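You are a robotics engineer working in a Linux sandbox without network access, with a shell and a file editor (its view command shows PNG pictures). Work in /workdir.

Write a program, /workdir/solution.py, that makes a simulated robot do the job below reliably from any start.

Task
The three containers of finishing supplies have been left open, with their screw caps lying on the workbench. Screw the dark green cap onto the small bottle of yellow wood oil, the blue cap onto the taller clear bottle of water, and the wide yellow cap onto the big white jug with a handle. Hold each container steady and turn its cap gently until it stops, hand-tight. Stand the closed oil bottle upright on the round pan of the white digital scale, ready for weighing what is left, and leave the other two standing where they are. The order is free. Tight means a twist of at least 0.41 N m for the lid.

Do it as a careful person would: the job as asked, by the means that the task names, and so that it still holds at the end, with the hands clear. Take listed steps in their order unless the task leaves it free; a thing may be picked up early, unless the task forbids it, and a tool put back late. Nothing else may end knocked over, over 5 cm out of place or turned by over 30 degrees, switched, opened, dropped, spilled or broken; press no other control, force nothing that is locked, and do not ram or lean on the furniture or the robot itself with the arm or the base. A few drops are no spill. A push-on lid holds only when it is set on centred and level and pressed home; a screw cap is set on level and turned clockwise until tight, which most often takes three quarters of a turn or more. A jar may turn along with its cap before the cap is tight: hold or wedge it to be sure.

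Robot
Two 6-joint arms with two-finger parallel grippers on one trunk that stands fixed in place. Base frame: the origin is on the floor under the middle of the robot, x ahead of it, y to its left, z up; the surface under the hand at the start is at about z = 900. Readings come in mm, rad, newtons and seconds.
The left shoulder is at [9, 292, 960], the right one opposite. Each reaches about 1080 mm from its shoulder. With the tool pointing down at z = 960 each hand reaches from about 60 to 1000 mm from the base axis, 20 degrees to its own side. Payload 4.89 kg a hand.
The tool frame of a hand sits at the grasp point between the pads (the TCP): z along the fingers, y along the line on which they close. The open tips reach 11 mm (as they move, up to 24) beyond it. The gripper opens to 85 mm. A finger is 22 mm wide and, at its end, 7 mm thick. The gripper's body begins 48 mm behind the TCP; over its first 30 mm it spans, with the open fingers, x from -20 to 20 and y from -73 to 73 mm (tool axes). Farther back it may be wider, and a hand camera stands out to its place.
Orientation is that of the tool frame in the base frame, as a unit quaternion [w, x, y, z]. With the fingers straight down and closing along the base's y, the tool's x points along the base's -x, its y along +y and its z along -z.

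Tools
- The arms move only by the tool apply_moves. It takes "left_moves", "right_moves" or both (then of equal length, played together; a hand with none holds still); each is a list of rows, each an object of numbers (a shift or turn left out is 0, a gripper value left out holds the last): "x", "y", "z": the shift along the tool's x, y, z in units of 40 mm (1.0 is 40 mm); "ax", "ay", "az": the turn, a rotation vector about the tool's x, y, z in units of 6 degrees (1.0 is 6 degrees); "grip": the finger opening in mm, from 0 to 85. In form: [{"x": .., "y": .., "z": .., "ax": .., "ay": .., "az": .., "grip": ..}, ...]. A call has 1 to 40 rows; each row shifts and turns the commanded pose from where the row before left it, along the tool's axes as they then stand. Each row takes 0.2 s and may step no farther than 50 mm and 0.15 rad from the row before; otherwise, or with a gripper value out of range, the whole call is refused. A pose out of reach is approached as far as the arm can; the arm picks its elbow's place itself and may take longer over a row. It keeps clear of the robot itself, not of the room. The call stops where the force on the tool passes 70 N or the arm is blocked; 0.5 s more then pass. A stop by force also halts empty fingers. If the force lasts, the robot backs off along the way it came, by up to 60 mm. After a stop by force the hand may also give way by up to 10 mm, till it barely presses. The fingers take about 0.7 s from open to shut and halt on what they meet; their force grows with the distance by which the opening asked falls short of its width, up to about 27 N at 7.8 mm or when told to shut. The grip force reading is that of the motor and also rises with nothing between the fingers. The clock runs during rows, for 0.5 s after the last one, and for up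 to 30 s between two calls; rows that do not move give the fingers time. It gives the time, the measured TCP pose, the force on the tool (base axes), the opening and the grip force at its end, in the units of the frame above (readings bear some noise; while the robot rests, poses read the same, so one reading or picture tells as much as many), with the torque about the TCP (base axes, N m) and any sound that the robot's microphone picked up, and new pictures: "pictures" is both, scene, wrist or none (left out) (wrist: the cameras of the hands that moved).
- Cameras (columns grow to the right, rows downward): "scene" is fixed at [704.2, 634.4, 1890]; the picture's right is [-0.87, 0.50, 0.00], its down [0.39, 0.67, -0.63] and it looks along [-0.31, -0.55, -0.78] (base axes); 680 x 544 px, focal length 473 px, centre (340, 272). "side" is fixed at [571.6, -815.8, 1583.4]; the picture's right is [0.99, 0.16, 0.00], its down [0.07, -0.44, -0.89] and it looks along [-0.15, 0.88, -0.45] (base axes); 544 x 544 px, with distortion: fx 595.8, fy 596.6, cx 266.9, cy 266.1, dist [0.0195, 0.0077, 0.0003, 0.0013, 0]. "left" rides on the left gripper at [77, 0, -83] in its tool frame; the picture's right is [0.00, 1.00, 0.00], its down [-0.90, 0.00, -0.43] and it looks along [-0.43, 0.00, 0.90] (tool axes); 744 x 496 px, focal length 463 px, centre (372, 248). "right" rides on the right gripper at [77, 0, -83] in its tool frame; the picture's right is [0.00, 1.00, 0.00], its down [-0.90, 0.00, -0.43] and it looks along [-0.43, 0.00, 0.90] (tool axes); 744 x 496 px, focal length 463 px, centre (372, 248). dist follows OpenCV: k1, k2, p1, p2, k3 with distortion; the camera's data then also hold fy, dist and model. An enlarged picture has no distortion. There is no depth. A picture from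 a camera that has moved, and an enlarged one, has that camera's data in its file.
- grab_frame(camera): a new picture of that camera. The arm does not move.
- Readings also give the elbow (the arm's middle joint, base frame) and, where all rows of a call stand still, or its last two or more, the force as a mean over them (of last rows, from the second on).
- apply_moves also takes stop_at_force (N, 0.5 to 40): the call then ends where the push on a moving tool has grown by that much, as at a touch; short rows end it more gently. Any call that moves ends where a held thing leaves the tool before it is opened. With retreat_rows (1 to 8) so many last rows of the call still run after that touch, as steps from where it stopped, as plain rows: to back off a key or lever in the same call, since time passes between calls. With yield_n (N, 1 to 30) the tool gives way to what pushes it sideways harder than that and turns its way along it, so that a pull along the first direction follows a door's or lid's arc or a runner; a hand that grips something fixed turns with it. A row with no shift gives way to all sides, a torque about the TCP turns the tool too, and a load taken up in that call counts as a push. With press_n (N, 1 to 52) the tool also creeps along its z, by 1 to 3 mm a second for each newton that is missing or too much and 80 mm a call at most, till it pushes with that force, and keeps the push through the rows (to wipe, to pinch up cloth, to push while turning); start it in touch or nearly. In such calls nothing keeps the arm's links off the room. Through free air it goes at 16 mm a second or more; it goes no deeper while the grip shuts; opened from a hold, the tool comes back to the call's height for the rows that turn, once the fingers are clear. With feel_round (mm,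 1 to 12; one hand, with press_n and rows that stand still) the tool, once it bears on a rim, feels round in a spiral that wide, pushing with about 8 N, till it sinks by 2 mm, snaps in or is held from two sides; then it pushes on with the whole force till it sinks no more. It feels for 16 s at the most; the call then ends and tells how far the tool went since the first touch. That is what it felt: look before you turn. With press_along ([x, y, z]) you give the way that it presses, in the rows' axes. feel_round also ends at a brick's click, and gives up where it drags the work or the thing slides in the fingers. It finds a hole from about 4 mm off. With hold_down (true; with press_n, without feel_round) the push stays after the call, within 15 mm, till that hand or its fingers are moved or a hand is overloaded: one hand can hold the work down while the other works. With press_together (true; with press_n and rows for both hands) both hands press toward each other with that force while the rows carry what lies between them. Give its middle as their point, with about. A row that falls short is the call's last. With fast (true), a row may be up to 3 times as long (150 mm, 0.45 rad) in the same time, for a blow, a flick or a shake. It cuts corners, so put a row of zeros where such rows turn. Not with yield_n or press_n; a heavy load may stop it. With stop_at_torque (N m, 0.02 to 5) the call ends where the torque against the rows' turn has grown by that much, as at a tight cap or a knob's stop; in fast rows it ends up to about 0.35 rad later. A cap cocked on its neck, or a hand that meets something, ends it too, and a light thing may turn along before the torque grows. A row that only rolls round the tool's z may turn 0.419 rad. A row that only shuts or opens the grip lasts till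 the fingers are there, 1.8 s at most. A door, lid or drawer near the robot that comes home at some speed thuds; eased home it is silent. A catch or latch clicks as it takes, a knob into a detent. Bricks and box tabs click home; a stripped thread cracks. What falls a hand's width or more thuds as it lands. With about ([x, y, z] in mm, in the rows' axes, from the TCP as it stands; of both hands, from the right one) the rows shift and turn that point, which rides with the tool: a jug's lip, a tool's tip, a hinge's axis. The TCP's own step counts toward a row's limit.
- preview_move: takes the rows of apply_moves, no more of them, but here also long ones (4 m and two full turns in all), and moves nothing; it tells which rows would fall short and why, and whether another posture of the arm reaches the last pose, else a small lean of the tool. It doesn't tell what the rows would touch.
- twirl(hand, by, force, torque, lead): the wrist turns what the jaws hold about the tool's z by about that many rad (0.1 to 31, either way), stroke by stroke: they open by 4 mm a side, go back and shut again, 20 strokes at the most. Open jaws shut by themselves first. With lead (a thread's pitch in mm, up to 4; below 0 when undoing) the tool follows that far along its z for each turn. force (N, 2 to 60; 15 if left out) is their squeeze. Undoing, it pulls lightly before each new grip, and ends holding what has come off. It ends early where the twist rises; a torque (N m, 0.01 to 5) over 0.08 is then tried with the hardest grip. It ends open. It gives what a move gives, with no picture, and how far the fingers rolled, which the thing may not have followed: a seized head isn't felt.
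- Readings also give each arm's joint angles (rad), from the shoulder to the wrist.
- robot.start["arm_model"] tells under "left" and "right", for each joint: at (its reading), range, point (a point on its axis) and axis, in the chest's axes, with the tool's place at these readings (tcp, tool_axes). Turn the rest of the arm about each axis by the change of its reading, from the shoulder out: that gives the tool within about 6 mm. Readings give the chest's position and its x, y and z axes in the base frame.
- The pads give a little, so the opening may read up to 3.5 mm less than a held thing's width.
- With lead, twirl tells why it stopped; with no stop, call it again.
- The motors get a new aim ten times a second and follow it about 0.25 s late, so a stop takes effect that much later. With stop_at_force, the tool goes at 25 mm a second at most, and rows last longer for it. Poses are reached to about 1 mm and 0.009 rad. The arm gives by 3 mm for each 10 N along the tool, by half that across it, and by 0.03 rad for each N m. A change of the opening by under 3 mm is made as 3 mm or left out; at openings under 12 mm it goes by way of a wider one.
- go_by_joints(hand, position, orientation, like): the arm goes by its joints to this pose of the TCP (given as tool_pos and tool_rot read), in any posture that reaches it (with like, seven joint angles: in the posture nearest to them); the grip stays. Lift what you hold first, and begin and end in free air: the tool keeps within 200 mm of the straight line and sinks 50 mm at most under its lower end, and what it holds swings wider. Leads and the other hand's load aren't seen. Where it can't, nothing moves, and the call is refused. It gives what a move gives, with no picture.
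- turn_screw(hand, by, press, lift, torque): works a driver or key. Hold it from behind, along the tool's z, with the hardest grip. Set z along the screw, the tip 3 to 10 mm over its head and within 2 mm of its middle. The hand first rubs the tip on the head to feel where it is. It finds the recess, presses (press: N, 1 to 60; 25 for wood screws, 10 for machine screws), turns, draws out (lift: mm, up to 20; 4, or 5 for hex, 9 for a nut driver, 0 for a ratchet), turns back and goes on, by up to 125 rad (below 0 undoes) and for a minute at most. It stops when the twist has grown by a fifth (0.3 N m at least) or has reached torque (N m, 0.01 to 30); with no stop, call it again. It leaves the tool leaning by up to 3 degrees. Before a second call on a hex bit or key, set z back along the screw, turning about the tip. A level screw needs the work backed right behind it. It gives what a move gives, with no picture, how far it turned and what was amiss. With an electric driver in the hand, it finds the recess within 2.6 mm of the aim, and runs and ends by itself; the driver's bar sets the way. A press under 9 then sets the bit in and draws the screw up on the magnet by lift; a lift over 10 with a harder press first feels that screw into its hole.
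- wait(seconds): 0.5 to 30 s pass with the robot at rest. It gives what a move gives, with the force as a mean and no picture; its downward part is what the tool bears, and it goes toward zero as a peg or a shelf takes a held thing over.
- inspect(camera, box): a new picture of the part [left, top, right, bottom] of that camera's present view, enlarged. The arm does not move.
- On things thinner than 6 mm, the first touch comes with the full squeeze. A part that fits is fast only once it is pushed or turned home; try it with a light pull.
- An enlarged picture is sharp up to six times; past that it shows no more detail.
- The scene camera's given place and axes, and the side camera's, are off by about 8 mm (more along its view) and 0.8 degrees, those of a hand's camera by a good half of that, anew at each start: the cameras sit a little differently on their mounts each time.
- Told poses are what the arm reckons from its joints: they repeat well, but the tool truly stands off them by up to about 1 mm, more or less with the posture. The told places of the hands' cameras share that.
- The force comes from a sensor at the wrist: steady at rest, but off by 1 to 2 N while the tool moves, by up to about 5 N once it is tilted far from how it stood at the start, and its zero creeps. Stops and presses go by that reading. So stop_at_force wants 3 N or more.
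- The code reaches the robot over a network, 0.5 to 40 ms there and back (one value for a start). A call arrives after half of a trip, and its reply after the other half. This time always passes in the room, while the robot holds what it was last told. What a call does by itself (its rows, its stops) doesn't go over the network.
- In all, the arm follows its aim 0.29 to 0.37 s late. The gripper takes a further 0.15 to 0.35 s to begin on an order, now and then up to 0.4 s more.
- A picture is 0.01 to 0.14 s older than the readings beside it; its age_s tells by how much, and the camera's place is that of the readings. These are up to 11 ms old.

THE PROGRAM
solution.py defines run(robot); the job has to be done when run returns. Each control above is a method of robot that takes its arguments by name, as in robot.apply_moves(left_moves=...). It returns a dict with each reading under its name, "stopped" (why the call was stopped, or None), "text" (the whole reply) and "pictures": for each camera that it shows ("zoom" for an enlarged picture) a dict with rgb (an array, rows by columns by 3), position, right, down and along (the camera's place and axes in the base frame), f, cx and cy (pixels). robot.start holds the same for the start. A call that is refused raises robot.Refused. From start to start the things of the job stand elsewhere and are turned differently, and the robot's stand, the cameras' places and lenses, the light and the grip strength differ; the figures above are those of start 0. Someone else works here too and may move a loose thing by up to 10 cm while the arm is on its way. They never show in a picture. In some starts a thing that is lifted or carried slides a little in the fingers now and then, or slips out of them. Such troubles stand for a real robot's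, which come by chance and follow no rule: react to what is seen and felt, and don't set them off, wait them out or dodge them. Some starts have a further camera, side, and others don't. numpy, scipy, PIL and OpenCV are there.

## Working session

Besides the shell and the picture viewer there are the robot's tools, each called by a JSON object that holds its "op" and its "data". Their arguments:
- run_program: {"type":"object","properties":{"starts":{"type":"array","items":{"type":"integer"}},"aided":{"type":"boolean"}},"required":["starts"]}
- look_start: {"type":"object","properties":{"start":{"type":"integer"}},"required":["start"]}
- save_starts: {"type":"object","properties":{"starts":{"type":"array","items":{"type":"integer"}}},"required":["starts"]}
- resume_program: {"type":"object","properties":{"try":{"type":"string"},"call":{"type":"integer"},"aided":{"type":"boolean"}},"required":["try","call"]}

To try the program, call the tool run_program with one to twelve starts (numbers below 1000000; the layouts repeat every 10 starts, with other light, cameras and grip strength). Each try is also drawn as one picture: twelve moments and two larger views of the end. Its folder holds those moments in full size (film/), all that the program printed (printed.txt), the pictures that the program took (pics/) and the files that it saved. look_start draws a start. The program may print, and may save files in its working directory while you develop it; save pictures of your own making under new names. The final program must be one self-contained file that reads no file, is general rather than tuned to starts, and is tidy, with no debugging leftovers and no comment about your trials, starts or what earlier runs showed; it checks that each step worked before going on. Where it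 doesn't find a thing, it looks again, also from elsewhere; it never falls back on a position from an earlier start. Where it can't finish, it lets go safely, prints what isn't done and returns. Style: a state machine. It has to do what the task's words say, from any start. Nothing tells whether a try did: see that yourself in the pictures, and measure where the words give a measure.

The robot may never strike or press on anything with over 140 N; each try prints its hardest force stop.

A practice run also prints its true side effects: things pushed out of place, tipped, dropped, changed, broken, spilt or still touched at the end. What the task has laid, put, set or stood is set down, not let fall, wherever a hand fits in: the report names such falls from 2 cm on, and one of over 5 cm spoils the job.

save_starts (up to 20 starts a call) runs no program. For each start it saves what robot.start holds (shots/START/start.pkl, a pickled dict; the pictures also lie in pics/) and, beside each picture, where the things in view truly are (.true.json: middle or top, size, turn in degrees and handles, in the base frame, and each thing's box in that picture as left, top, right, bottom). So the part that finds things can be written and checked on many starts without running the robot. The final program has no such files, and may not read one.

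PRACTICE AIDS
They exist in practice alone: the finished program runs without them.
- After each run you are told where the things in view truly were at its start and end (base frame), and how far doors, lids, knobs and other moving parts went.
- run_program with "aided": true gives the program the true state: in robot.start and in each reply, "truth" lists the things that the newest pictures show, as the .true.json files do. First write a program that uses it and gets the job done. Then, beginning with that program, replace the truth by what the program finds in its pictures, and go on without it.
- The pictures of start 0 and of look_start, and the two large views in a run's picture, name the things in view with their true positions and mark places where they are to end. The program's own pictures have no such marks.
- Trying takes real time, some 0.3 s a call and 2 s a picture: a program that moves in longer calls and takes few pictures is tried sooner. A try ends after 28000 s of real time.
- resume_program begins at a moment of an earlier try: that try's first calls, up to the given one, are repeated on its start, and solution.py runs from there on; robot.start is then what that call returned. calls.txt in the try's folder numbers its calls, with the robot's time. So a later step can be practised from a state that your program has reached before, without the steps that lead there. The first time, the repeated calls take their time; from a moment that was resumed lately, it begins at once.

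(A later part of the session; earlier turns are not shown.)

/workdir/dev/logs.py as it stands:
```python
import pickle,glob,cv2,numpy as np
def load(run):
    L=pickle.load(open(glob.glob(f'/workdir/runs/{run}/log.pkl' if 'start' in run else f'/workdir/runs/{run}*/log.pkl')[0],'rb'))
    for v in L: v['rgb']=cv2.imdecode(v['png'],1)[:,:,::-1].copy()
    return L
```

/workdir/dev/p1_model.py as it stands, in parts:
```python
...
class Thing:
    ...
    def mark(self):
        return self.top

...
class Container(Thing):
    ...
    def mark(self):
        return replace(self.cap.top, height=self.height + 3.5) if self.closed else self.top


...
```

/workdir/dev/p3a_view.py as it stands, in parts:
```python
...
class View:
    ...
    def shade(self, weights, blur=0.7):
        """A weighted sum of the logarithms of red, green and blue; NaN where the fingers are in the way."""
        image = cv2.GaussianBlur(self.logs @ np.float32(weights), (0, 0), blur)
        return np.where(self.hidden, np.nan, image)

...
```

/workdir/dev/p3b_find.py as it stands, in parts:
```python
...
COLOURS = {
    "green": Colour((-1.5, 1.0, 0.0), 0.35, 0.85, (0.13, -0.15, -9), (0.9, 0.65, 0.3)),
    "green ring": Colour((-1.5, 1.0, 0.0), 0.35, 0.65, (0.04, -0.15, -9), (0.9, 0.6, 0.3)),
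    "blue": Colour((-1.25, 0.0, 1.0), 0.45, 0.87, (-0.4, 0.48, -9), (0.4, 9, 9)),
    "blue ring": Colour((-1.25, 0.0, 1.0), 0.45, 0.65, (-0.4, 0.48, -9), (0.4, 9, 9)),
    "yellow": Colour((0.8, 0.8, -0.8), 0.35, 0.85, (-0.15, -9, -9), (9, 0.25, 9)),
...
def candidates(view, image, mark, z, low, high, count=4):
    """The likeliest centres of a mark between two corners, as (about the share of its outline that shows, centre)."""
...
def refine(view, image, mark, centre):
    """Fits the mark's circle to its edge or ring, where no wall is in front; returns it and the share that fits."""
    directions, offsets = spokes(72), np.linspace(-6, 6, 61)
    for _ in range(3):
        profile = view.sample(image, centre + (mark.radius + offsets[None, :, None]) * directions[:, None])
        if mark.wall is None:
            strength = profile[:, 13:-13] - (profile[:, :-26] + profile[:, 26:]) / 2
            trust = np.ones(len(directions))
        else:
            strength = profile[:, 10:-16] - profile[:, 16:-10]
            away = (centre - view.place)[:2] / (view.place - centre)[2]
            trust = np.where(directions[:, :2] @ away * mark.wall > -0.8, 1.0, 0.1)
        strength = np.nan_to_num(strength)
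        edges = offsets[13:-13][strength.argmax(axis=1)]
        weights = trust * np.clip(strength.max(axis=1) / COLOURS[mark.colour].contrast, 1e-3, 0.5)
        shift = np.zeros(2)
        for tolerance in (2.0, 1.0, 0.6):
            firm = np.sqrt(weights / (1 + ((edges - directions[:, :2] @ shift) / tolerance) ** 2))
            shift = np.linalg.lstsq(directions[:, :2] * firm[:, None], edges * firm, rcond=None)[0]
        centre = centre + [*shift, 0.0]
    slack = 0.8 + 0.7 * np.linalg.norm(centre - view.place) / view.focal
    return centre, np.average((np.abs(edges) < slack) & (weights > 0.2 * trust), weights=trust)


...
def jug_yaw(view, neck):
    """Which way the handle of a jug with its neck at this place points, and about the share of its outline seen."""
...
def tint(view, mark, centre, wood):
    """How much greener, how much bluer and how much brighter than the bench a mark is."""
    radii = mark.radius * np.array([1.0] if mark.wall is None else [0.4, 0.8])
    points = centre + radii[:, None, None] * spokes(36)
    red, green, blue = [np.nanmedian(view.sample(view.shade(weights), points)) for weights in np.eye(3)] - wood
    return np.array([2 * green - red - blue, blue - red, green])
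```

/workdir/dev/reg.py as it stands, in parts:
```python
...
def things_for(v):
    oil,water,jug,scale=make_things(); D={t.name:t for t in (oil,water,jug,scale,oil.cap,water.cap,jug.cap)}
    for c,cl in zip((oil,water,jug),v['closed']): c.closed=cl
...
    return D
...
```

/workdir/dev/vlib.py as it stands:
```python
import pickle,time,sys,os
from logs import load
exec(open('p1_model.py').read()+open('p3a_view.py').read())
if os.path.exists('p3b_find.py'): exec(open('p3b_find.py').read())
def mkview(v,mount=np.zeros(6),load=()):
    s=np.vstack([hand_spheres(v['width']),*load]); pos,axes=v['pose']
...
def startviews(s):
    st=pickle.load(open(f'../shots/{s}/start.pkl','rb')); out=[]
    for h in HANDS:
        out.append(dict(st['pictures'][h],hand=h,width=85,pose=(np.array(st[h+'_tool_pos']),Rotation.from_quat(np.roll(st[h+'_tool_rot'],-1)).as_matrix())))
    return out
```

```bash
cd /workdir/dev; python ev.py 013_start20 | tail -32; echo; python ev.py 013_start24 | tail -45; echo;  python ev.py 013_start23 | tail -16
```

```text
33 l [650, 330, 1351] look_over oil(0.4,1.0)
34 r [301, 47, 1001] fetch_cap bluC(0.6,-1.8)
35 r [301, 48, 949] fetch_cap bluC(0.7,-1.9)
36 r [301, 48, 926] fetch_cap 
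37 r [428, -53, 1166] ready_hold wat(1.7,-0.8)
38 r [428, -53, 1166] ready_hold wat(1.7,-0.9)
39 r [428, -53, 1175] set_cap wat(2.2,-0.5)
40 r [427, -54, 1171] let_go wat(-0.1,-2.3)
41 r [330, -230, 1351] look_over -oil wat(0.3,-2.0) jug(1.5,-0.7)y0 yelC(1.7,-0.7)
42 l [650, 331, 1350] look_over oil(0.8,0.8)
43 r [302, -201, 1000] fetch_cap yelC(1.0,-1.3)
44 r [301, -201, 956] fetch_cap yelC(1.1,-1.0)
45 r [301, -201, 925] fetch_cap 
46 r [478, -202, 1250] ready_hold -jug
47 r [419, -231, 1350] look_over -oil wat(0.7,-2.4) jug(1.2,-1.0)y1 yelC?[660, -82]
48 l [650, 329, 1349] look_over oil(0.3,0.7)
49 r [661, -82, 1000] fetch_cap yelC(1.2,-1.1)
50 r [661, -82, 956] fetch_cap yelC(0.9,-1.5)
51 r [660, -83, 925] fetch_cap 
52 r [478, -201, 1250] ready_hold -jug
53 r [420, -230, 1350] look_over -oil wat(0.8,-2.2) jug(1.5,-0.8)y1 yelC?[663, -81]
54 l [650, 330, 1349] look_over oil(0.5,0.9)
55 r [663, -82, 1000] fetch_cap yelC(0.7,-1.5)
56 r [663, -82, 955] fetch_cap yelC(0.4,-1.7)
57 r [664, -82, 925] fetch_cap 
58 r [478, -201, 1250] ready_hold -jug
59 r [420, -230, 1350] look_over -oil wat(0.9,-2.3) jug(1.3,-0.9)y1 yelC?[661, -82]
60 l [650, 330, 1350] look_over oil(0.4,0.5)
61 r [660, -81, 1000] fetch_cap yelC(1.8,-1.0)
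62 r [662, -82, 956] fetch_cap yelC(1.4,-1.3)
63 r [661, -82, 925] fetch_cap 
64 r [479, -201, 1250] ready_hold -jug

18 r [420, -330, 1350] look_over jug(-1.3,0.8)y1
19 r [380, 269, 1001] fetch_cap greC(-1.6,0.2)
20 r [378, 271, 949] fetch_cap greC(-1.8,-0.1)
21 r [378, 270, 926] fetch_cap 
22 r [423, 121, 1126] ready_hold oil(-1.3,1.2)
23 r [424, 120, 1126] ready_hold oil(-1.5,1.1)
24 r [421, 121, 1134] set_cap oil(-1.5,1.4)
25 r [420, 121, 1128] let_go oil(-1.8,0.7)
26 r [330, -130, 1350] look_over -sca oil(-1.7,0.1) wat(-0.7,1.1) -jug bluC?[348, 50] yelC(-1.2,1.2)
27 r [420, -330, 1350] look_over -sca jug(-0.9,0.9)y1
28 l [650, 330, 1350] look_over sca(0.4,0.9)
29 l [489, 109, 1018] ready_hold -oil
30 r [330, -131, 1350] look_over -sca oil(-1.8,0.1) wat(-0.9,1.2) -jug bluC?[348, 50] yelC(-1.3,1.1)
31 r [420, -330, 1350] look_over -sca jug(-1.2,1.1)y1
32 l [650, 330, 1350] look_over sca(0.6,0.8)
33 l [489, 109, 1018] ready_hold oil(-0.4,-0.5)
34 l [427, 119, 972] carry_bottle 
35 l [427, 119, 988] carry_bottle 
36 l [532, 159, 988] carry_bottle 
37 l [632, 203, 988] carry_bottle 
38 l [633, 203, 1020] carry_bottle 
39 l [832, 284, 1021] carry_bottle 
40 r [330, -130, 1350] look_over -oil wat(-1.2,1.2) -jug bluC?[348, 50] yelC(-1.6,1.5)
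41 r [420, -329, 1350] look_over -oil jug(-1.2,0.8)y1
42 l [650, 330, 1350] look_over oil(0.5,0.6)
43 l [348, 50, 1000] fetch_cap bluC(-0.3,-0.5)
44 l [350, 50, 949] fetch_cap bluC(-0.2,-0.5)
45 l [351, 50, 925] fetch_cap 
46 l [503, -67, 1166] ready_hold wat(-0.1,-0.6)
47 l [503, -67, 1166] ready_hold wat(-0.1,-0.7)
48 l [504, -68, 1174] set_cap wat(0.4,-0.3)
49 l [503, -68, 1169] let_go wat(-0.0,-0.2)
50 r [329, -330, 1350] look_over -oil wat(-1.5,0.3) jug(-1.3,1.0)y2 yelC?[349, -199]
51 l [650, 331, 1350] look_over oil(0.3,0.4)
52 r [349, -200, 1000] fetch_cap yelC(-1.5,1.0)
53 r [348, -199, 956] fetch_cap yelC(-1.4,1.0)
54 r [348, -200, 926] fetch_cap 
55 r [330, -330, 1350] look_over -oil wat(-1.3,0.6) jug(-1.1,0.9)y2 yelC?[456, -217]
56 l [650, 330, 1350] look_over oil(0.0,0.8)
57 r [456, -217, 1001] fetch_cap yelC(0.2,1.9)
58 r [458, -217, 955] fetch_cap -yelC
59 r [520, -231, 1350] look_over -oil wat(-1.4,-0.1) jug(-1.2,0.9)y0 yelC(-0.5,2.0)
60 l [650, 330, 1350] look_over oil(0.1,0.3)
61 r [457, -216, 1000] fetch_cap yelC(0.3,1.8)
62 r [459, -216, 956] fetch_cap -yelC

21 l [612, 231, 1126] ready_hold oil(1.1,-0.8)
22 l [612, 231, 1126] ready_hold oil(1.2,-0.7)
23 l [613, 230, 1134] set_cap oil(0.9,-0.7)
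24 l [612, 232, 1130] let_go oil(0.8,0.0)
25 l [421, 130, 1350] look_over sca(-2.2,-0.2) oil(-0.9,-1.0) wat(1.4,-0.8) -jug bluC(0.7,-0.5) yelC?[401, -200]
26 r [521, -331, 1350] look_over jug(-1.2,-1.2)y-2
27 l [622, 161, 1018] ready_hold -oil
28 l [420, 130, 1350] look_over sca(-2.0,-0.5) oil(-1.2,-0.9) wat(1.4,-0.5) -jug bluC(0.7,-0.1) yelC?[401, -200]
29 r [521, -330, 1349] look_over jug(-1.6,-1.2)y-2
30 l [622, 162, 1017] ready_hold -oil
31 l [420, 129, 1351] look_over sca(-2.1,-0.4) oil(-1.1,-0.9) wat(1.4,-0.7) -jug bluC(0.8,-0.4) yelC?[401, -200]
32 r [521, -330, 1350] look_over jug(-1.4,-1.1)y-2
33 l [622, 162, 1018] ready_hold -oil
34 l [421, 130, 1350] look_over sca(-2.0,-0.4) oil(-1.0,-1.0) wat(1.3,-0.7) -jug bluC(0.7,-0.4) yelC?[401, -200]
35 r [520, -331, 1350] look_over jug(-1.1,-0.8)y-2
36 l [622, 161, 1017] ready_hold -oil
```

View /workdir/runs/013_start20/film.png

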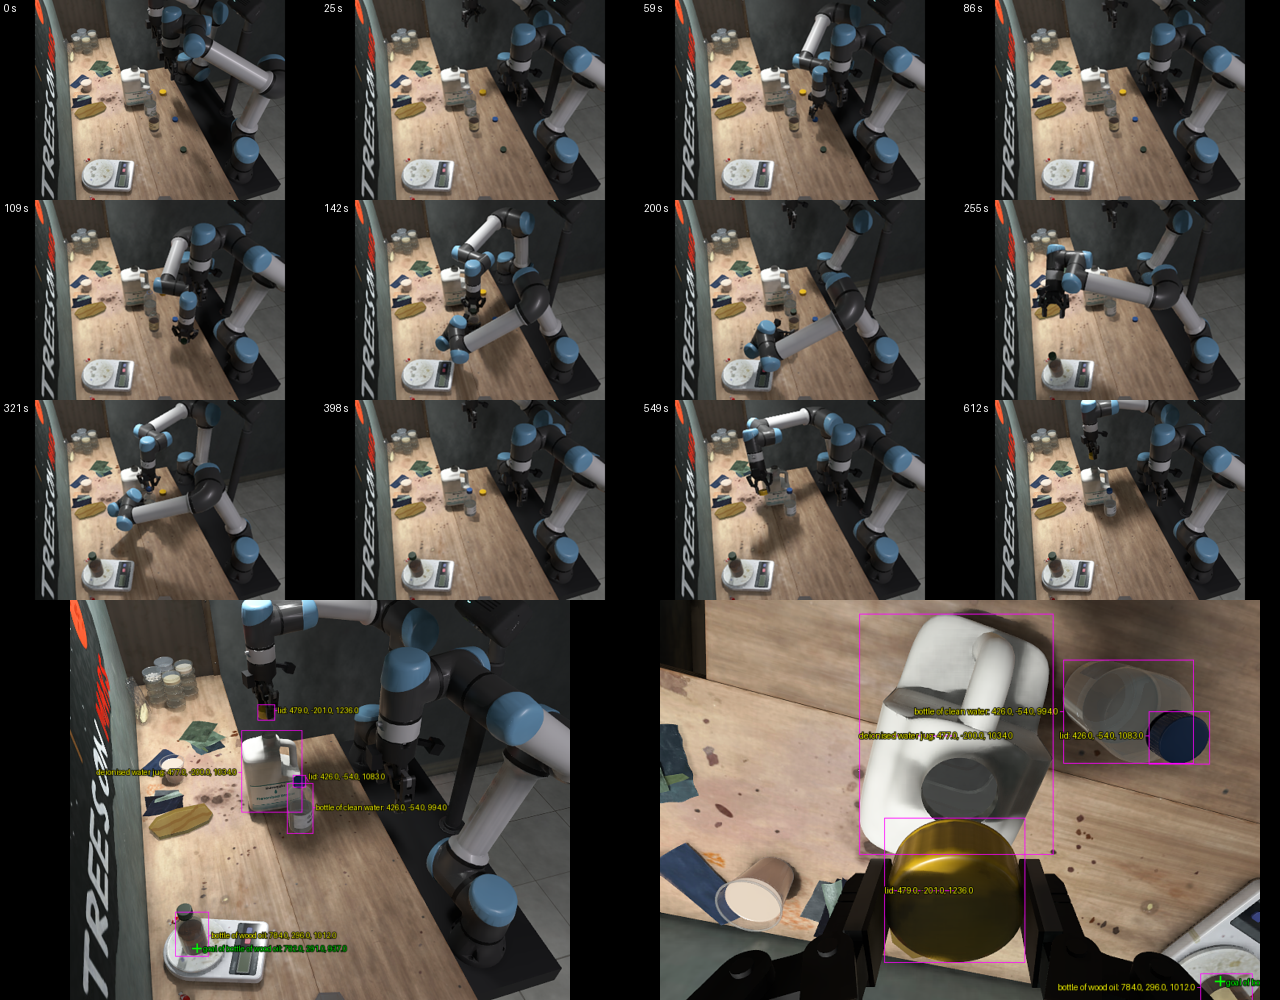

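```bash
cd /workdir/dev; cat why.py; python - <<'E'
from logs import *
import cv2,numpy as np
ims=[]
for r,i in (('013_start20',46),('013_start20',45),('013_start24',29),('013_start24',58),('013_start23',27),('013_start24',54)):
    ims.append(load(r)[i]['rgb'][:,:,::-1])
cv2.imwrite('tmp/s.png',np.vstack([np.hstack(ims[k:k+2]) for k in (0,2,4)]))
E
python why.py 013_start20 46:jug 52:jug; python why.py 013_start24 29:oil 33:oil 58:yel 62:yel; python why.py 013_start23 27:oil 30:oil; grep -n -B6 -A8 "held thing" ../runs/013_start24/trace.txt
```

```text
from vlib import *
import warnings; warnings.simplefilter('ignore')
def why(v,name,xy=None,mark=None):
    view=mkview(v,v['mount']); m,foot=v['marks'][name]; m=mark or Mark(*m); im=view.shade(COLOURS[m.colour].weights)
    xy=np.array(xy if xy is not None else v['belief'][name][0]); z=foot+m.height
    vis=np.isfinite(view.sample(im,np.array([*xy,z])+(m.radius+3)*spokes(24)[None])).mean(); out=f'{name} vis {vis:.2f} px {view.pixels(np.array([*xy,z])).round()}'
    for sc,p in candidates(view,im,m,z,xy-15,xy+15,1):
        p,fit=refine(view,im,m,p); out+=f' share {sc:.2f} fit {fit:.2f} err {np.round(p[:2]-xy,1)} tint {np.round(tint(view,m,p,v["wood"]),2)}'
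        if name=='jug': out+=' outline %.2f'%jug_yaw(view,p)[1]
    return out
if __name__=='__main__':
    L=load(sys.argv[1]); N={'oil':'oil bottle','wat':'water bottle','jug':'jug','sca':'scale','gre':'dark green cap','blu':'blue cap','yel':'yellow cap'}
    for a in sys.argv[2:]:
        i,n=a.split(':'); print(i,why(L[int(i)],N[n]))
46 jug vis 1.00 px [373. 241.] share 0.48 fit 0.16 err [-4.3  7.6] tint [ 0.02  0.31 -0.57] outline 0.49
52 jug vis 1.00 px [370. 243.] share 0.51 fit 0.41 err [ 0.  -0.1] tint [ 0.04  0.32 -0.46] outline 0.70
29 oil bottle vis 1.00 px [369.  56.] share 0.78 fit 0.80 err [ 1.4 -0.2] tint [ 0.63  0.44 -0.75]
33 oil bottle vis 1.00 px [371.  56.] share 0.76 fit 0.24 err [ 6.6 -1.2] tint [ 0.63  0.43 -0.74]
58 yellow cap vis 1.00 px [373. 323.] share 0.86 fit 0.42 err [-9. -2.] tint [ 0.64 -0.91 -1.27]
62 yellow cap vis 1.00 px [371. 320.] share 0.81 fit 0.32 err [-8.1 -2.3] tint [ 0.53 -0.83 -1.27]
27 oil bottle vis 0.75 px [384.  35.] share 0.85 fit 0.85 err [ 2.1 -3.5] tint [ 0.1   0.36 -0.48]
30 oil bottle vis 0.71 px [387.  33.] share 0.78 fit 0.77 err [ 2.3 -3.9] tint [ 0.1   0.36 -0.57]
277-461.2 r move<fetch_cap n1 p[348.3, -198.6, 925.3] q6 0.021 F[0.0, 0.5, 0.8] T0.01 w66.4/0.1  
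278-462.0 r move<fetch_cap n1 p[348.5, -198.6, 926.5] q6 0.012 F[0.0, 0.3, 0.7] T0.01 w66.4/0.1  
279-462.9 r move<fetch_cap n1 p[348.3, -199.6, 925.6] q6 0.009 F[-0.3, 0.7, 1.1] T0.02 w66.4/0.2  
280-464.9 r grip<fetch_cap n1 p[348.4, -199.6, 925.8] q6 0.012 F[-0.5, 1.0, 3.1] T0.01 w47.2/36.4  
281-466.6 r move<fetch_cap n5 p[348.0, -200.0, 1000.4] q6 0.012 F[-0.3, 0.5, 0.4] T0.0 w47.2/36.6  
282-468.4 r travel<watch<ready_hold<steady_container n5 p[348.4, -198.8, 1150.3] q6 0.016 F[0.4, 0.5, 0.2] T0.01 w47.2/35.9  
283:469.6 r travel<watch<ready_hold<steady_container n8 p[405.8, -262.6, 1189.8] q6 -0.099 F[0.8, 0.2, 1.0] T0.0 w35.6/1.6 stopped in row 4 (right hand): the held thing left the tool; the commanded pose is now the measured one thud {'heard': 'thud', 'stopped in row 4 (right hand)': 'the held thing left the tool; the commanded pose is now the measured one'}
284-470.5 l move<travel<recover n1 p[330.4, 330.4, 1350.2] q6 -0.168 F[0.5, 0.0, 0.0] T0.05 w85.3/0.2  
285-472.6 r travel<put_cap_down n7 p[350.3, -215.2, 976.0] q6 -0.031 F[0.5, 0.8, 0.8] T0.0 w0.0/30.2  
286-473.4 r move<travel<put_cap_down n1 p[350.0, -215.6, 975.8] q6 -0.04 F[-0.3, -0.5, 1.0] T0.0 w0.0/30.5  
287-474.5 r move<travel<put_cap_down n2 p[350.1, -215.6, 955.5] q6 -0.038 F[0.1, 0.2, 0.0] T0.02 w0.0/29.7  
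288-476.0 r move<put_cap_down n3 p[351.2, -215.4, 933.1] q6 -0.033 F[0.0, 0.5, 0.9] T0.01 w0.0/30.6  
289-477.4 r lower<put_cap_down n4 p[351.1, -215.4, 924.6] q6 -0.033 F[-0.6, 0.4, 0.8] T0.02 w0.0/29.8  
290-479.1 r grip<put_cap_down n1 p[351.1, -215.4, 924.6] q6 -0.033 F[-0.9, 0.3, 0.6] T0.02 w66.4/0.1  
291-480.9 r move<put_cap_down n6 p[349.8, -215.5, 1004.9] q6 -0.04 F[-0.5, 0.3, 0.3] T0.01 w66.4/0.1  
```

View /workdir/dev/tmp/s.png

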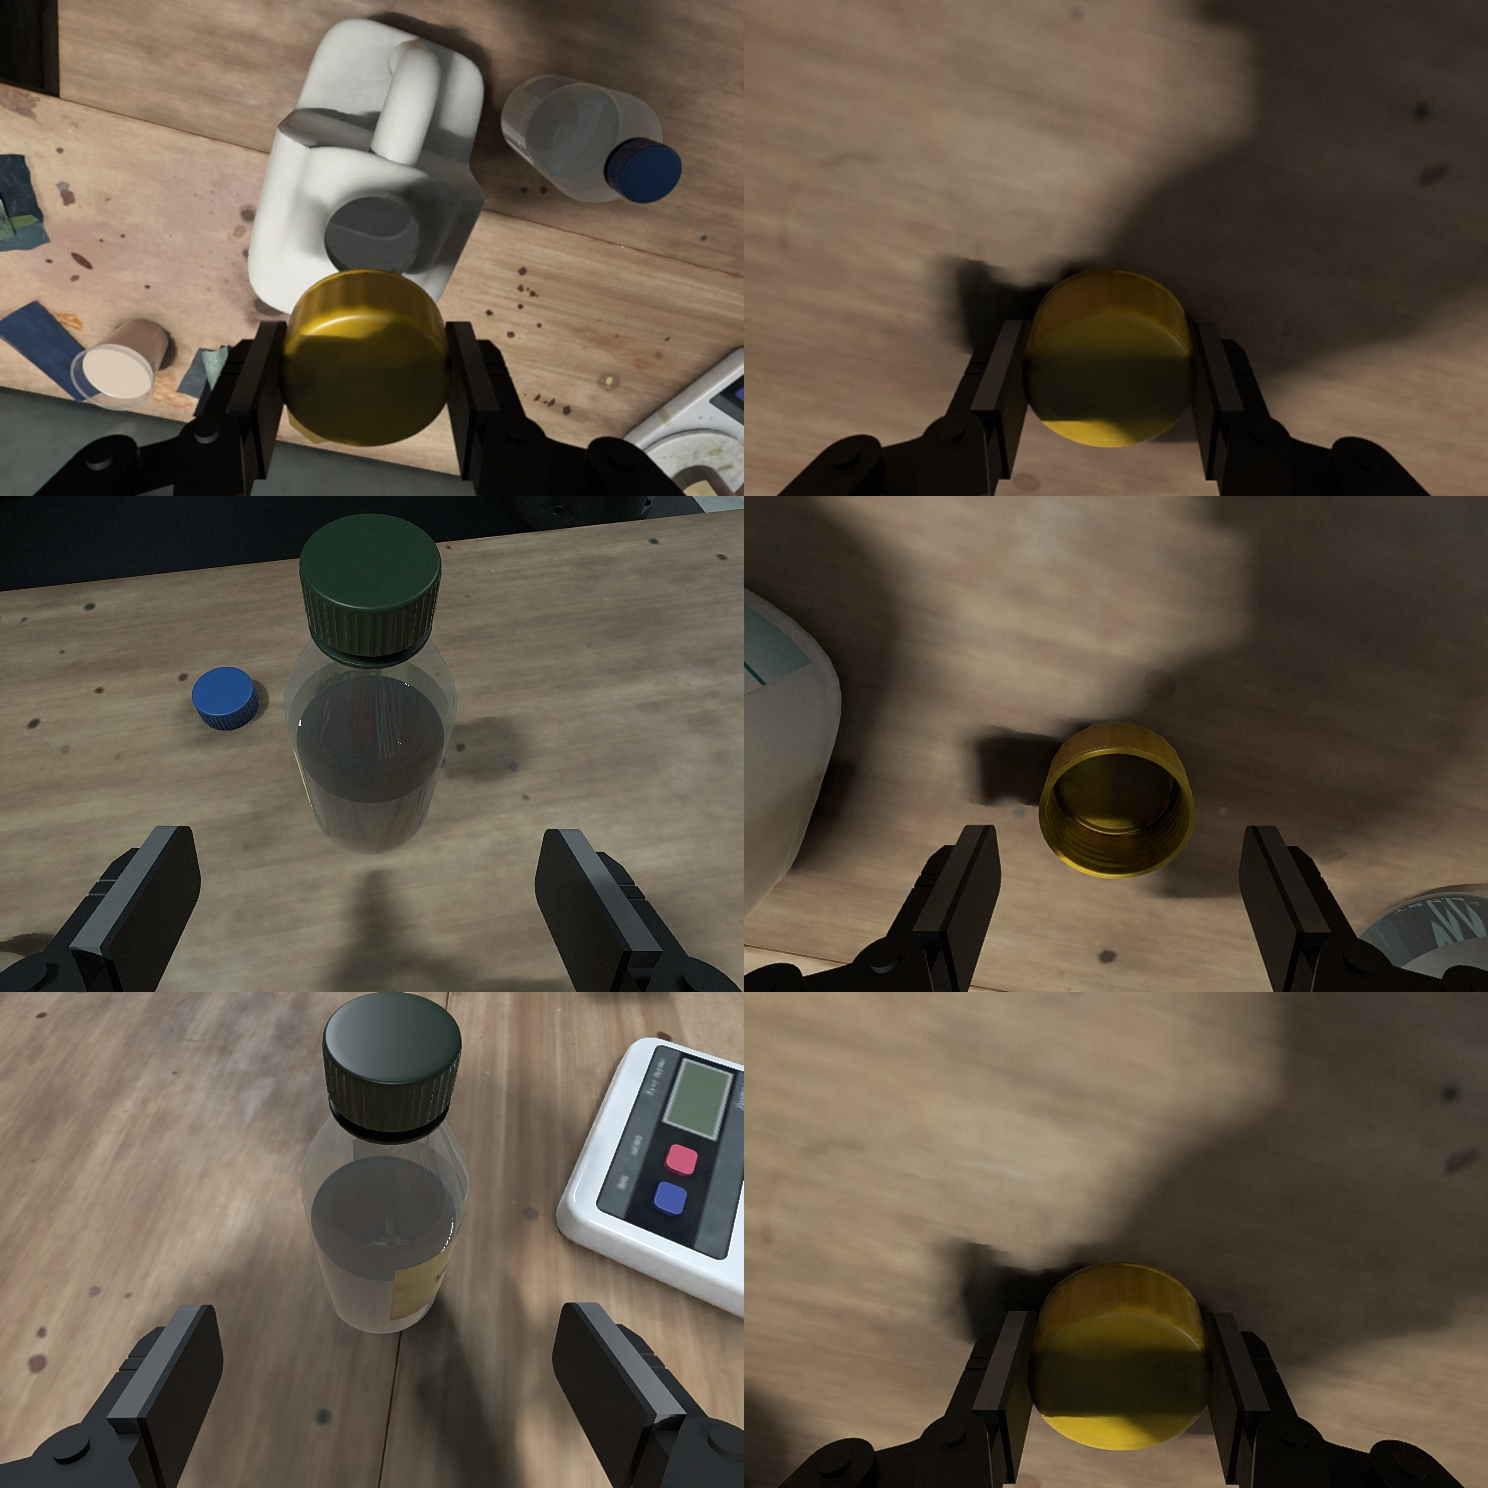

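```bash
cd /workdir/dev; cat vlib.py reg.py fp.py; ls ../runs; grep -n "tighten" ../runs/013_start24/trace.txt | cut -c1-150 | head -70
```

```text
import pickle,time,sys,os
from logs import load
exec(open('p1_model.py').read()+open('p3a_view.py').read())
if os.path.exists('p3b_find.py'): exec(open('p3b_find.py').read())
def mkview(v,mount=np.zeros(6),load=()):
    s=np.vstack([hand_spheres(v['width']),*load]); pos,axes=v['pose']
    return View(v['hand'],v,mount,(pos+s[:,:3]@axes.T,s[:,3]))
def startviews(s):
    st=pickle.load(open(f'../shots/{s}/start.pkl','rb')); out=[]
    for h in HANDS:
        out.append(dict(st['pictures'][h],hand=h,width=85,pose=(np.array(st[h+'_tool_pos']),Rotation.from_quat(np.roll(st[h+'_tool_rot'],-1)).as_matrix())))
    return out
from vlib import *
import warnings,glob; warnings.simplefilter('ignore')
exec(open('p3c_eyes.py').read())
from ev import true_of
def things_for(v):
    oil,water,jug,scale=make_things(); D={t.name:t for t in (oil,water,jug,scale,oil.cap,water.cap,jug.cap)}
    for c,cl in zip((oil,water,jug),v['closed']): c.closed=cl
    for n,t in D.items(): t.xy,t.yaw,t.foot=v['belief'][n]
    return D
def main(runs,allthings=True):
    S={}
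    for run in runs:
        L=load(run); known={}
        for i,v in enumerate(L):
            if 'mount' not in v: continue
            view=mkview(v,v['mount']); E=Eyes.__new__(Eyes); E.wood={v['hand']:v['wood']}; D=things_for(v)
            far=v['pose'][0][2]>1340 and 'look_over' in v['where']
            for n in (D if far else v['found']):
                t=D[n]
                if 'cap' in n and (v['belief'][n][0] is None): continue
                c,y=true_of(v,n,v['belief'][n][0]); exact=c is not None
                if c is None: c=v['belief'][n][0]
                if c is None: continue
                m=t.mark(); z=t.foot+m.height; P=np.array([*c[:2],z])
                vis=np.isfinite(view.sample(view.shade(GREY),P+(m.radius+3)*spokes(24)[None])).mean()
                ob=np.degrees(np.arctan2(np.linalg.norm((P-view.place)[:2]),view.place[2]-z))
                r=E.locate(t,view); s=S.setdefault((n,getattr(t,'closed',False),'far' if far else 'near'),dict(n=0,miss=[],bad=[],err=[],yaw=[]))
                tag=f"{run[:3]}s{run.split('start')[-1]}:{i}"
                if vis>0.9 and ob<42:
                    s['n']+=1
                    if r is None: s['miss'].append(tag)
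                if r is not None:
                    e=r[0]-c[:2]; d=(P-view.place)[:2]; d/=np.linalg.norm(d)
                    if np.linalg.norm(e)>7: s['bad'].append((tag,e.round().tolist()))
                    elif exact: s['err'].append([e@d,np.cross(d,e)])
                    if n=='jug' and exact: s['yaw'].append((np.degrees(r[1])-y+180)%360-180)
    for k in sorted(S):
        s=S[k]; e=np.array(s['err']).reshape(-1,2)
        print(k,'n',s['n'],'miss',len(s['miss']),s['miss'][:6],'BAD',s['bad'][:4],'err along/across',e.mean(0).round(1),e.std(0).round(1),('yaw max %.0f'%np.abs(s['yaw']).max() if s['yaw'] else ''))
if __name__=='__main__':
    main([os.path.basename(d) for a in sys.argv[1:] for d in sorted(glob.glob(f'../runs/{a}*')) if os.path.exists(d+'/log.pkl')])
# scores of true and false candidates that pass the tint gate
from reg import *
from t2 import truth
R={}
def scan(view,D,wood,T,tag):
    for n,t in D.items():
        m=t.mark(); col=COLOURS[m.colour]; im=view.shade(col.weights)
        for share,c in candidates(view,im,m,t.foot+m.height,*WORKSPACE):
            if share<0.5: break
            c,fit=refine(view,im,m,c); sh=tint(view,m,c,wood)
            if fit<0.4 or not np.all((sh>col.low)&(sh<col.high)): continue
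            o=jug_yaw(view,c)[1] if m.colour=='dark' else 1
            if T.get(n,0) is None: continue
            ok=n in T and np.linalg.norm(c[:2]-T[n])<25
            R.setdefault((n,getattr(t,'closed',False)),[]).append((ok,round(share,2),round(float(fit),2),round(float(o),2),tag,c[:2].round().tolist(),sh.round(2).tolist()))
NM={'oil':'oil bottle','water':'water bottle','jug':'jug','pan':'scale','green':'dark green cap','blue':'blue cap','yellow':'yellow cap'}
for s in range(20):
    T={NM[k]:v for k,v in truth(s).items() if k in NM}
    for v in startviews(s):
        view=mkview(v); wood=np.median(view.logs[view.hidden==0],axis=0)
        for closed in (False,True):
            D=things_for(dict(closed=[closed]*3,belief={n:(None,0,900) for n in NM.values()}))
            scan(view,{n:t for n,t in D.items() if not closed or hasattr(t,'closed')},wood,{} if closed else T,f"{s}{v['hand'][0]}")
for run in [os.path.basename(d) for a in sys.argv[1:] for d in sorted(glob.glob(f'../runs/{a}*')) if os.path.exists(d+'/log.pkl')]:
    L=load(run); s=int(run.split('start')[-1])
    for i,v in enumerate(L):
        if 'look_over' not in v['where']: continue
        T={NM[k]:x for k,x in truth(s%10).items() if k in NM}; D=things_for(v)
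        for n in T:
            b=v['belief'][n][0]; c,_=true_of(v,n,b)
            if c is not None: T[n]=c[:2]
            elif b is not None and np.linalg.norm(b-T[n])<130: T[n]=b
        if v['belief']['oil bottle'][2]>900: T['oil bottle']=T['scale']
        scan(mkview(v,v['mount']),D,v['wood'],T,f'{run[:3]}s{s}:{i}')
for k,r in sorted(R.items()):
    t=np.array([a[1:4] for a in r if a[0]]).reshape(-1,3); q=t.prod(1)
    print(k,len(t),'true quality pct 5/15/30/50',np.percentile(q,[5,15,30,50]).round(2) if len(q) else '')
    for a in sorted([a for a in r if not a[0]],key=lambda a:-np.prod(a[1:4]))[:3]: print('     false %.2f'%np.prod(a[1:4]),a[1:])
002_start0
003_start0
004_start0
005_start0
006_start0
007_start0
008_start9
009_start9
010_start0
011_start0
012_start0
012_start3
012_start5
013_start20
013_start23
013_start24
91:153.5 r tighten n9 p[419.8, 120.6, 1059.5] q6 0.787 F[-0.3, 2.3, 7.0] T0.05 w32.7/36.5  
92:155.2 r grip<tighten n1 p[419.7, 120.9, 1059.5] q6 0.789 F[0.5, -0.2, 0.2] T0.01 w45.9/0.0  
93:156.0 r tighten n1 p[420.7, 119.5, 1058.3] q6 0.785 F[-0.3, 0.2, -0.1] T0.02 w45.9/0.0  
94:158.5 r move<tighten n9 p[419.3, 120.7, 1059.6] q6 -0.258 F[0.6, 0.3, -0.6] T0.01 w45.9/0.0  
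95:159.9 r grip<tighten n1 p[419.8, 120.4, 1060.0] q6 -0.257 F[2.7, -1.3, 0.6] T-0.01 w33.2/37.1  
96:162.4 r tighten n9 p[419.7, 121.0, 1059.2] q6 0.784 F[0.9, 1.7, 6.2] T0.06 w33.2/36.6  
97:164.2 r grip<tighten n1 p[419.6, 121.2, 1059.2] q6 0.785 F[0.4, 0.5, -0.1] T0.02 w46.4/0.1  
98:165.1 r tighten n1 p[419.3, 120.0, 1058.2] q6 0.784 F[0.2, 0.3, 0.3] T0.01 w46.4/0.0  
99:167.5 r move<tighten n9 p[419.6, 122.0, 1059.6] q6 -0.262 F[-0.2, -0.3, -0.1] T0.0 w46.4/0.0  
100:168.3 r move<tighten n1 p[420.6, 120.8, 1059.5] q6 -0.26 F[0.6, 1.1, 0.2] T0.0 w46.4/0.0  
101:169.2 r move<tighten n1 p[419.4, 120.7, 1059.4] q6 -0.262 F[0.3, 1.1, 0.3] T0.0 w46.4/0.0  
102:170.4 r grip<tighten n1 p[419.4, 119.9, 1059.5] q6 -0.26 F[3.2, -0.2, 0.1] T-0.01 w33.5/36.8  
103:172.9 r tighten n9 p[419.1, 121.3, 1058.8] q6 0.787 F[1.5, 0.0, 4.7] T0.05 w33.5/37.0  
104:174.6 r grip<tighten n1 p[419.1, 121.3, 1058.9] q6 0.787 F[0.1, 0.1, 0.2] T0.01 w46.4/0.0  
105:175.4 r tighten n1 p[419.1, 121.3, 1058.8] q6 0.787 F[0.1, 0.2, 0.1] T0.01 w46.4/0.1  
106:177.8 r move<tighten n9 p[419.1, 120.5, 1058.5] q6 -0.258 F[-0.1, 0.1, 0.0] T0.0 w46.4/0.1  
107:178.7 r move<tighten n1 p[419.3, 121.7, 1058.5] q6 -0.255 F[0.1, 0.2, 0.3] T0.02 w46.4/0.1  
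108:179.9 r grip<tighten n1 p[420.1, 120.9, 1058.9] q6 -0.26 F[3.5, -0.1, -0.1] T0.04 w32.7/36.5  
109:182.4 r tighten n9 p[420.1, 121.3, 1058.2] q6 0.784 F[2.8, -0.2, 3.3] T0.03 w32.7/37.4  
110:184.2 r grip<tighten n1 p[420.2, 121.3, 1058.2] q6 0.784 F[0.4, 0.3, 0.3] T0.0 w45.9/0.2  
111:185.1 r tighten n1 p[419.1, 121.3, 1058.1] q6 0.785 F[0.4, 0.0, 0.3] T-0.01 w45.9/0.1  
112:187.5 r move<tighten n9 p[419.9, 121.6, 1057.8] q6 -0.262 F[-0.3, 0.8, 0.4] T0.01 w45.9/0.1  
113:189.6 r grip<tighten n1 p[420.6, 121.2, 1058.2] q6 -0.262 F[1.0, 0.8, 2.5] T0.02 w33.2/36.4  
114:190.8 r tighten n9 p[420.7, 121.2, 1058.1] q6 -0.01 F[0.6, 0.4, 0.4] T-0.26 w33.2/36.4 stopped in row 4 (right hand): the torque grew by the amoun
115:191.7 r tighten n1 p[420.6, 121.1, 1058.1] q6 0.01 F[-0.1, -0.4, 3.0] T0.22 w33.2/35.9  
116:192.5 r tighten n1 p[420.6, 121.1, 1058.0] q6 0.052 F[0.1, 0.1, 1.8] T0.33 w33.2/36.2  
117:193.4 r tighten n1 p[420.6, 121.1, 1058.0] q6 0.091 F[0.0, -0.4, 2.0] T0.37 w33.2/36.3  
118:194.2 r tighten n1 p[420.5, 121.1, 1058.0] q6 0.134 F[0.2, 0.0, 5.1] T0.41 w33.2/35.9  
119:195.1 r tighten n1 p[420.5, 121.1, 1058.0] q6 0.173 F[-0.4, 0.0, 3.2] T0.45 w33.2/36.1  
120:195.9 r tighten n1 p[420.5, 121.1, 1057.9] q6 0.215 F[0.2, -0.6, 3.3] T0.47 w33.2/36.0  
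121:196.8 r tighten n1 p[420.5, 121.2, 1057.9] q6 0.257 F[0.2, -0.1, 3.8] T0.45 w33.2/36.6  
122:197.6 r tighten n1 p[420.5, 121.2, 1057.9] q6 0.295 F[0.6, 0.0, 3.8] T0.48 w33.2/36.2  
123:198.4 r tighten n1 p[420.4, 121.2, 1057.9] q6 0.325 F[1.1, 0.3, 3.3] T0.92 w33.2/36.4  
223:372.3 l tighten n9 p[503.5, -68.8, 1102.5] q6 -0.524 F[0.0, -0.4, 4.2] T0.06 w33.2/36.7  
224:373.8 l grip<tighten n1 p[503.5, -68.8, 1102.5] q6 -0.524 F[0.4, -0.7, 0.4] T0.03 w46.4/0.2  
225:374.6 l tighten n1 p[503.5, -68.8, 1102.6] q6 -0.524 F[0.4, -0.4, 0.2] T0.03 w46.4/0.0  
226:377.1 l move<tighten n9 p[503.4, -69.1, 1102.5] q6 0.522 F[0.5, 0.2, -0.3] T0.01 w46.4/0.0  
227:378.9 l grip<tighten n1 p[503.5, -68.8, 1102.6] q6 0.52 F[0.2, 0.2, 0.6] T0.01 w33.5/37.0  
228:381.4 l tighten n9 p[503.3, -68.7, 1102.1] q6 -0.518 F[-0.1, 0.1, 5.5] T0.05 w33.5/36.7  
229:383.2 l grip<tighten n1 p[503.2, -68.7, 1102.1] q6 -0.518 F[0.3, -0.3, -0.2] T0.02 w46.4/0.1  
230:384.1 l tighten n1 p[503.2, -68.7, 1102.1] q6 -0.518 F[0.1, -0.5, -0.5] T0.02 w46.4/0.1  
231:386.5 l move<tighten n9 p[503.4, -68.7, 1101.7] q6 0.524 F[0.5, -0.2, -0.3] T0.03 w46.4/0.1  
232:388.0 l grip<tighten n1 p[503.4, -68.7, 1101.9] q6 0.524 F[-0.4, -0.2, -0.2] T0.03 w33.2/36.9  
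233:390.4 l tighten n9 p[503.6, -68.7, 1101.2] q6 -0.522 F[0.1, -0.3, 5.9] T0.07 w33.2/37.2  
234:391.9 l grip<tighten n1 p[503.6, -68.7, 1101.2] q6 -0.522 F[0.2, -0.4, -0.1] T0.03 w45.9/0.1  
235:392.7 l tighten n1 p[503.3, -68.7, 1100.3] q6 -0.522 F[0.1, -0.7, -0.3] T0.04 w45.9/0.1  
236:395.2 l move<tighten n9 p[503.5, -68.8, 1100.8] q6 0.52 F[0.2, 0.0, 0.0] T0.02 w45.9/0.0  
237:396.4 l grip<tighten n1 p[503.5, -68.8, 1100.9] q6 0.52 F[0.4, 0.2, 0.3] T0.03 w33.2/37.0  
238:398.9 l tighten n9 p[503.4, -68.6, 1100.2] q6 -0.524 F[-0.1, -0.4, 6.0] T0.06 w33.2/37.1  
239:400.5 l grip<tighten n1 p[503.4, -68.7, 1100.2] q6 -0.524 F[0.0, -0.3, -0.4] T0.03 w46.4/0.0  
240:401.4 l tighten n1 p[503.6, -68.8, 1099.4] q6 -0.524 F[0.0, -0.3, -0.2] T0.02 w46.4/0.1  
241:403.8 l move<tighten n9 p[503.2, -68.6, 1100.2] q6 0.525 F[-0.1, 0.0, -0.3] T0.03 w46.4/0.0  
242:405.0 l grip<tighten n1 p[503.2, -68.6, 1100.2] q6 0.525 F[0.3, -0.2, -0.1] T0.02 w33.5/36.9  
243:406.3 l tighten n9 p[503.1, -68.6, 1100.1] q6 0.265 F[-0.1, -0.1, 0.2] T-0.24 w33.5/36.9 stopped in row 4 (left hand): the torque grew by the amou
244:407.2 l tighten n1 p[503.2, -68.5, 1100.1] q6 0.246 F[0.6, -0.2, 2.2] T0.22 w33.5/37.1  
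245:408.0 l tighten n1 p[503.3, -68.5, 1100.0] q6 0.208 F[0.2, -0.7, 4.4] T0.34 w33.5/36.7  
246:408.9 l tighten n1 p[503.3, -68.5, 1100.0] q6 0.164 F[0.2, -0.8, 2.7] T0.35 w33.5/36.9  
247:409.7 l tighten n1 p[503.4, -68.5, 1100.0] q6 0.124 F[0.3, -0.5, 4.3] T0.44 w33.5/37.4  
248:410.6 l tighten n1 p[503.2, -68.5, 1100.0] q6 0.084 F[0.4, -0.8, 2.6] T0.47 w33.5/36.6  
249:411.4 l tighten n1 p[503.3, -68.6, 1100.0] q6 0.042 F[0.7, -0.1, 3.0] T0.51 w33.5/36.9  
250:412.2 l tighten n1 p[503.2, -68.4, 1100.0] q6 0.003 F[0.4, -0.4, 4.9] T0.51 w33.5/36.8  
251:413.1 l tighten n1 p[503.1, -68.6, 1100.0] q6 -0.038 F[0.5, -0.4, 2.4] T0.5 w33.5/36.1  
252:413.9 l tighten n1 p[503.2, -68.6, 1100.1] q6 -0.079 F[0.5, -0.7, 2.3] T0.63 w33.5/37.1  
```

```bash
cd /workdir/dev; python - <<'E'
import re
s=open('p3b_find.py').read()
s=s.replace("""            strength = profile[:, 10:-16] - profile[:, 16:-10]
""","""            strength = profile[:, 10:-16] - profile[:, 16:-10]
            strength = np.maximum(strength, -0.7 * strength) if mark.colour == "dark" else strength
""")
open('p3b_find.py','w').write(s)
E
cat > trk.py <<'E'
# tracking scores: at the true place, and at places where the thing is not
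from reg import *
rng=np.random.default_rng(0); R={}
for run in [os.path.basename(d) for a in sys.argv[1:] for d in sorted(glob.glob(f'../runs/{a}*')) if os.path.exists(d+'/log.pkl')]:
    L=load(run)
    for i,v in enumerate(L):
        if 'mount' not in v or 'look_over' in v['where']: continue
        view=mkview(v,v['mount']); D=things_for(v)
        for n in v['found']:
            t=D[n]; m=t.mark(); im=view.shade(COLOURS[m.colour].weights); xy=t.xy
            for k in range(7):
                a=rng.uniform(0,7); p=xy+(rng.uniform(0,2.5) if k==0 else rng.uniform(14,80))*np.array([np.cos(a),np.sin(a)])
                for share,c in candidates(view,im,m,t.foot+m.height,p-4,p+4,1):
                    c,fit=refine(view,im,m,c); e=np.linalg.norm(c[:2]-xy)
                    if k and e<5: continue
                    o=jug_yaw(view,c)[1] if m.colour=='dark' else 1
                    R.setdefault((n,getattr(t,'closed',False)),[]).append((k==0,round(float(share),2),round(float(fit),2),round(float(o),2),f"{run[:3]}s{run.split('start')[-1]}:{i}",round(e,1),tint(view,m,c,v['wood']).round(2).tolist()))
for k,r in sorted(R.items()):
    print(k,sum(a[0] for a in r))
    for a in sorted([a for a in r if a[0]],key=lambda a:a[1]*a[2]*a[3])[:4]: print('   true ',a[1:])
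    for a in sorted([a for a in r if not a[0]],key=lambda a:-a[1]*a[2]*a[3])[:2]: print('   false',a[1:])
E
export OMP_NUM_THREADS=1 OPENBLAS_NUM_THREADS=1; python trk.py 012 013
```

```text
('blue cap', False) 4
   true  (1.0, 0.98, 1.0, '013s20:34', np.float64(0.4), [0.019999999552965164, 1.3300000429153442, -0.7300000190734863])
   true  (1.0, 0.98, 1.0, '013s20:35', np.float64(0.1), [0.05999999865889549, 1.399999976158142, -0.9300000071525574])
   true  (1.0, 0.98, 1.0, '013s24:43', np.float64(1.8), [-0.11999999731779099, 0.8899999856948853, -0.05999999865889549])
   true  (1.0, 0.98, 1.0, '013s24:44', np.float64(0.1), [-0.11999999731779099, 1.0, -0.23999999463558197])
   false (0.21, 0.24, 1.0, '013s24:44', np.float64(32.1), [0.029999999329447746, -0.0, -0.6299999952316284])
   false (0.22, 0.07, 1.0, '013s20:34', np.float64(14.1), [0.4399999976158142, 0.8100000023841858, -0.7200000286102295])
('dark green cap', False) 12
   true  (1.0, 0.89, 1.0, '013s20:16', np.float64(1.3), [0.4399999976158142, 0.38999998569488525, -1.2699999809265137])
   true  (1.0, 0.91, 1.0, '012s0:22', np.float64(1.4), [0.4399999976158142, 0.41999998688697815, -1.2200000286102295])
   true  (1.0, 0.93, 1.0, '013s24:19', np.float64(1.5), [0.38999998569488525, 0.3700000047683716, -1.0700000524520874])
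   true  (1.0, 0.95, 1.0, '012s0:23', np.float64(0.2), [0.46000000834465027, 0.4300000071525574, -1.2000000476837158])
   false (0.35, 0.13, 1.0, '012s0:23', np.float64(34.6), [-0.009999999776482582, -0.14000000059604645, -1.5099999904632568])
   false (0.31, 0.12, 1.0, '012s5:20', np.float64(22.8), [0.0, 0.0, -0.25])
('jug', False) 4
   true  (0.49, 0.56, 0.7, '013s20:46', np.float64(0.4), [0.029999999329447746, 0.33000001311302185, -0.49000000953674316])
   true  (0.49, 0.59, 0.72, '013s20:58', np.float64(0.5), [0.03999999910593033, 0.3100000023841858, -0.5600000023841858])
   true  (0.5, 0.63, 0.71, '013s20:64', np.float64(0.2), [0.03999999910593033, 0.3199999928474426, -0.4300000071525574])
   true  (0.53, 0.61, 0.7, '013s20:52', np.float64(0.2), [0.05000000074505806, 0.3199999928474426, -0.46000000834465027])
   false (0.55, 0.22, 0.59, '013s20:64', np.float64(33.0), [0.8299999833106995, -0.9100000262260437, -0.3400000035762787])
   false (0.42, 0.21, 0.5, '013s20:52', np.float64(31.3), [0.800000011920929, -0.949999988079071, -0.46000000834465027])
('oil bottle', False) 16
   true  (0.44, 0.75, 1.0, '013s23:23', np.float64(0.2), [0.17000000178813934, 0.23000000417232513, -0.46000000834465027])
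   true  (0.62, 0.82, 1.0, '012s3:27', np.float64(0.2), [0.2199999988079071, 0.30000001192092896, -0.41999998688697815])
   true  (0.61, 0.88, 1.0, '013s24:24', np.float64(1.6), [0.4300000071525574, 0.3700000047683716, -1.4800000190734863])
   true  (0.67, 0.82, 1.0, '013s23:21', np.float64(0.5), [0.18000000715255737, 0.25, -0.5899999737739563])
   false (0.24, 0.43, 1.0, '013s20:21', np.float64(57.2), [0.0, 0.3400000035762787, -0.8100000023841858])
   false (0.18, 0.35, 1.0, '012s0:27', np.float64(17.0), [0.0, 0.15000000596046448, -1.309999942779541])
('oil bottle', True) 14
   true  (0.69, 0.68, 1.0, '013s23:36', np.float64(4.2), [0.10999999940395355, 0.3499999940395355, -0.5])
   true  (0.66, 0.81, 1.0, '013s24:29', np.float64(1.4), [0.6299999952316284, 0.4399999976158142, -0.75])
   true  (0.69, 0.86, 1.0, '013s24:33', np.float64(1.6), [0.6200000047683716, 0.4300000071525574, -0.7400000095367432])
   true  (0.75, 0.85, 1.0, '013s23:27', np.float64(4.1), [0.10000000149011612, 0.36000001430511475, -0.47999998927116394])
   false (0.42, 0.42, 1.0, '012s0:33', np.float64(24.7), [-0.05000000074505806, 0.23999999463558197, -0.7799999713897705])
   false (0.59, 0.28, 1.0, '013s20:22', np.float64(23.4), [-0.019999999552965164, 0.27000001072883606, -0.9200000166893005])
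('water bottle', False) 6
   true  (1.0, 0.81, 1.0, '013s24:48', np.float64(0.8), [-0.12999999523162842, 0.9100000262260437, -0.27000001072883606])
   true  (1.0, 0.86, 1.0, '013s24:46', np.float64(2.1), [-0.10000000149011612, 0.9100000262260437, -0.3499999940395355])
   true  (1.0, 0.89, 1.0, '013s24:47', np.float64(0.1), [-0.14000000059604645, 0.8999999761581421, -0.23000000417232513])
   true  (1.0, 0.92, 1.0, '013s20:38', np.float64(0.1), [-0.18000000715255737, 0.9800000190734863, -0.4699999988079071])
   false (0.17, 0.25, 1.0, '013s24:48', np.float64(32.3), [0.05000000074505806, 0.33000001311302185, -0.33000001311302185])
   false (0.06, 0.36, 1.0, '013s20:37', np.float64(28.8), [0.05999999865889549, 0.28999999165534973, -0.10000000149011612])
('water bottle', True) 2
   true  (1.0, 0.98, 1.0, '013s20:40', np.float64(1.8), [-0.019999999552965164, 1.2100000381469727, -1.1299999952316284])
   true  (0.99, 1.0, 1.0, '013s24:49', np.float64(0.7), [-0.10000000149011612, 0.8600000143051147, 0.14000000059604645])
   false (0.19, 0.37, 1.0, '013s24:49', np.float64(38.2), [0.03999999910593033, 0.27000001072883606, -0.18000000715255737])
   false (0.18, 0.09, 1.0, '013s24:49', np.float64(30.4), [-0.0, 0.05999999865889549, -0.47999998927116394])
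('yellow cap', False) 14
   true  (0.82, 0.9, 1.0, '013s24:58', np.float64(0.3), [0.6200000047683716, -1.0099999904632568, -1.4299999475479126])
   true  (0.84, 0.9, 1.0, '013s24:62', np.float64(0.2), [0.699999988079071, -1.0199999809265137, -1.350000023841858])
   true  (0.82, 0.94, 1.0, '013s20:62', np.float64(0.5), [0.9800000190734863, -1.0800000429153442, -0.3400000035762787])
   true  (0.84, 0.92, 1.0, '013s20:56', np.float64(0.4), [1.0099999904632568, -1.0800000429153442, -0.4699999988079071])
   false (0.35, 0.37, 1.0, '013s24:57', np.float64(13.5), [0.5400000214576721, -0.7099999785423279, -0.8100000023841858])
   false (0.29, 0.41, 1.0, '013s24:61', np.float64(15.4), [0.800000011920929, -1.0199999809265137, -0.8299999833106995])
```

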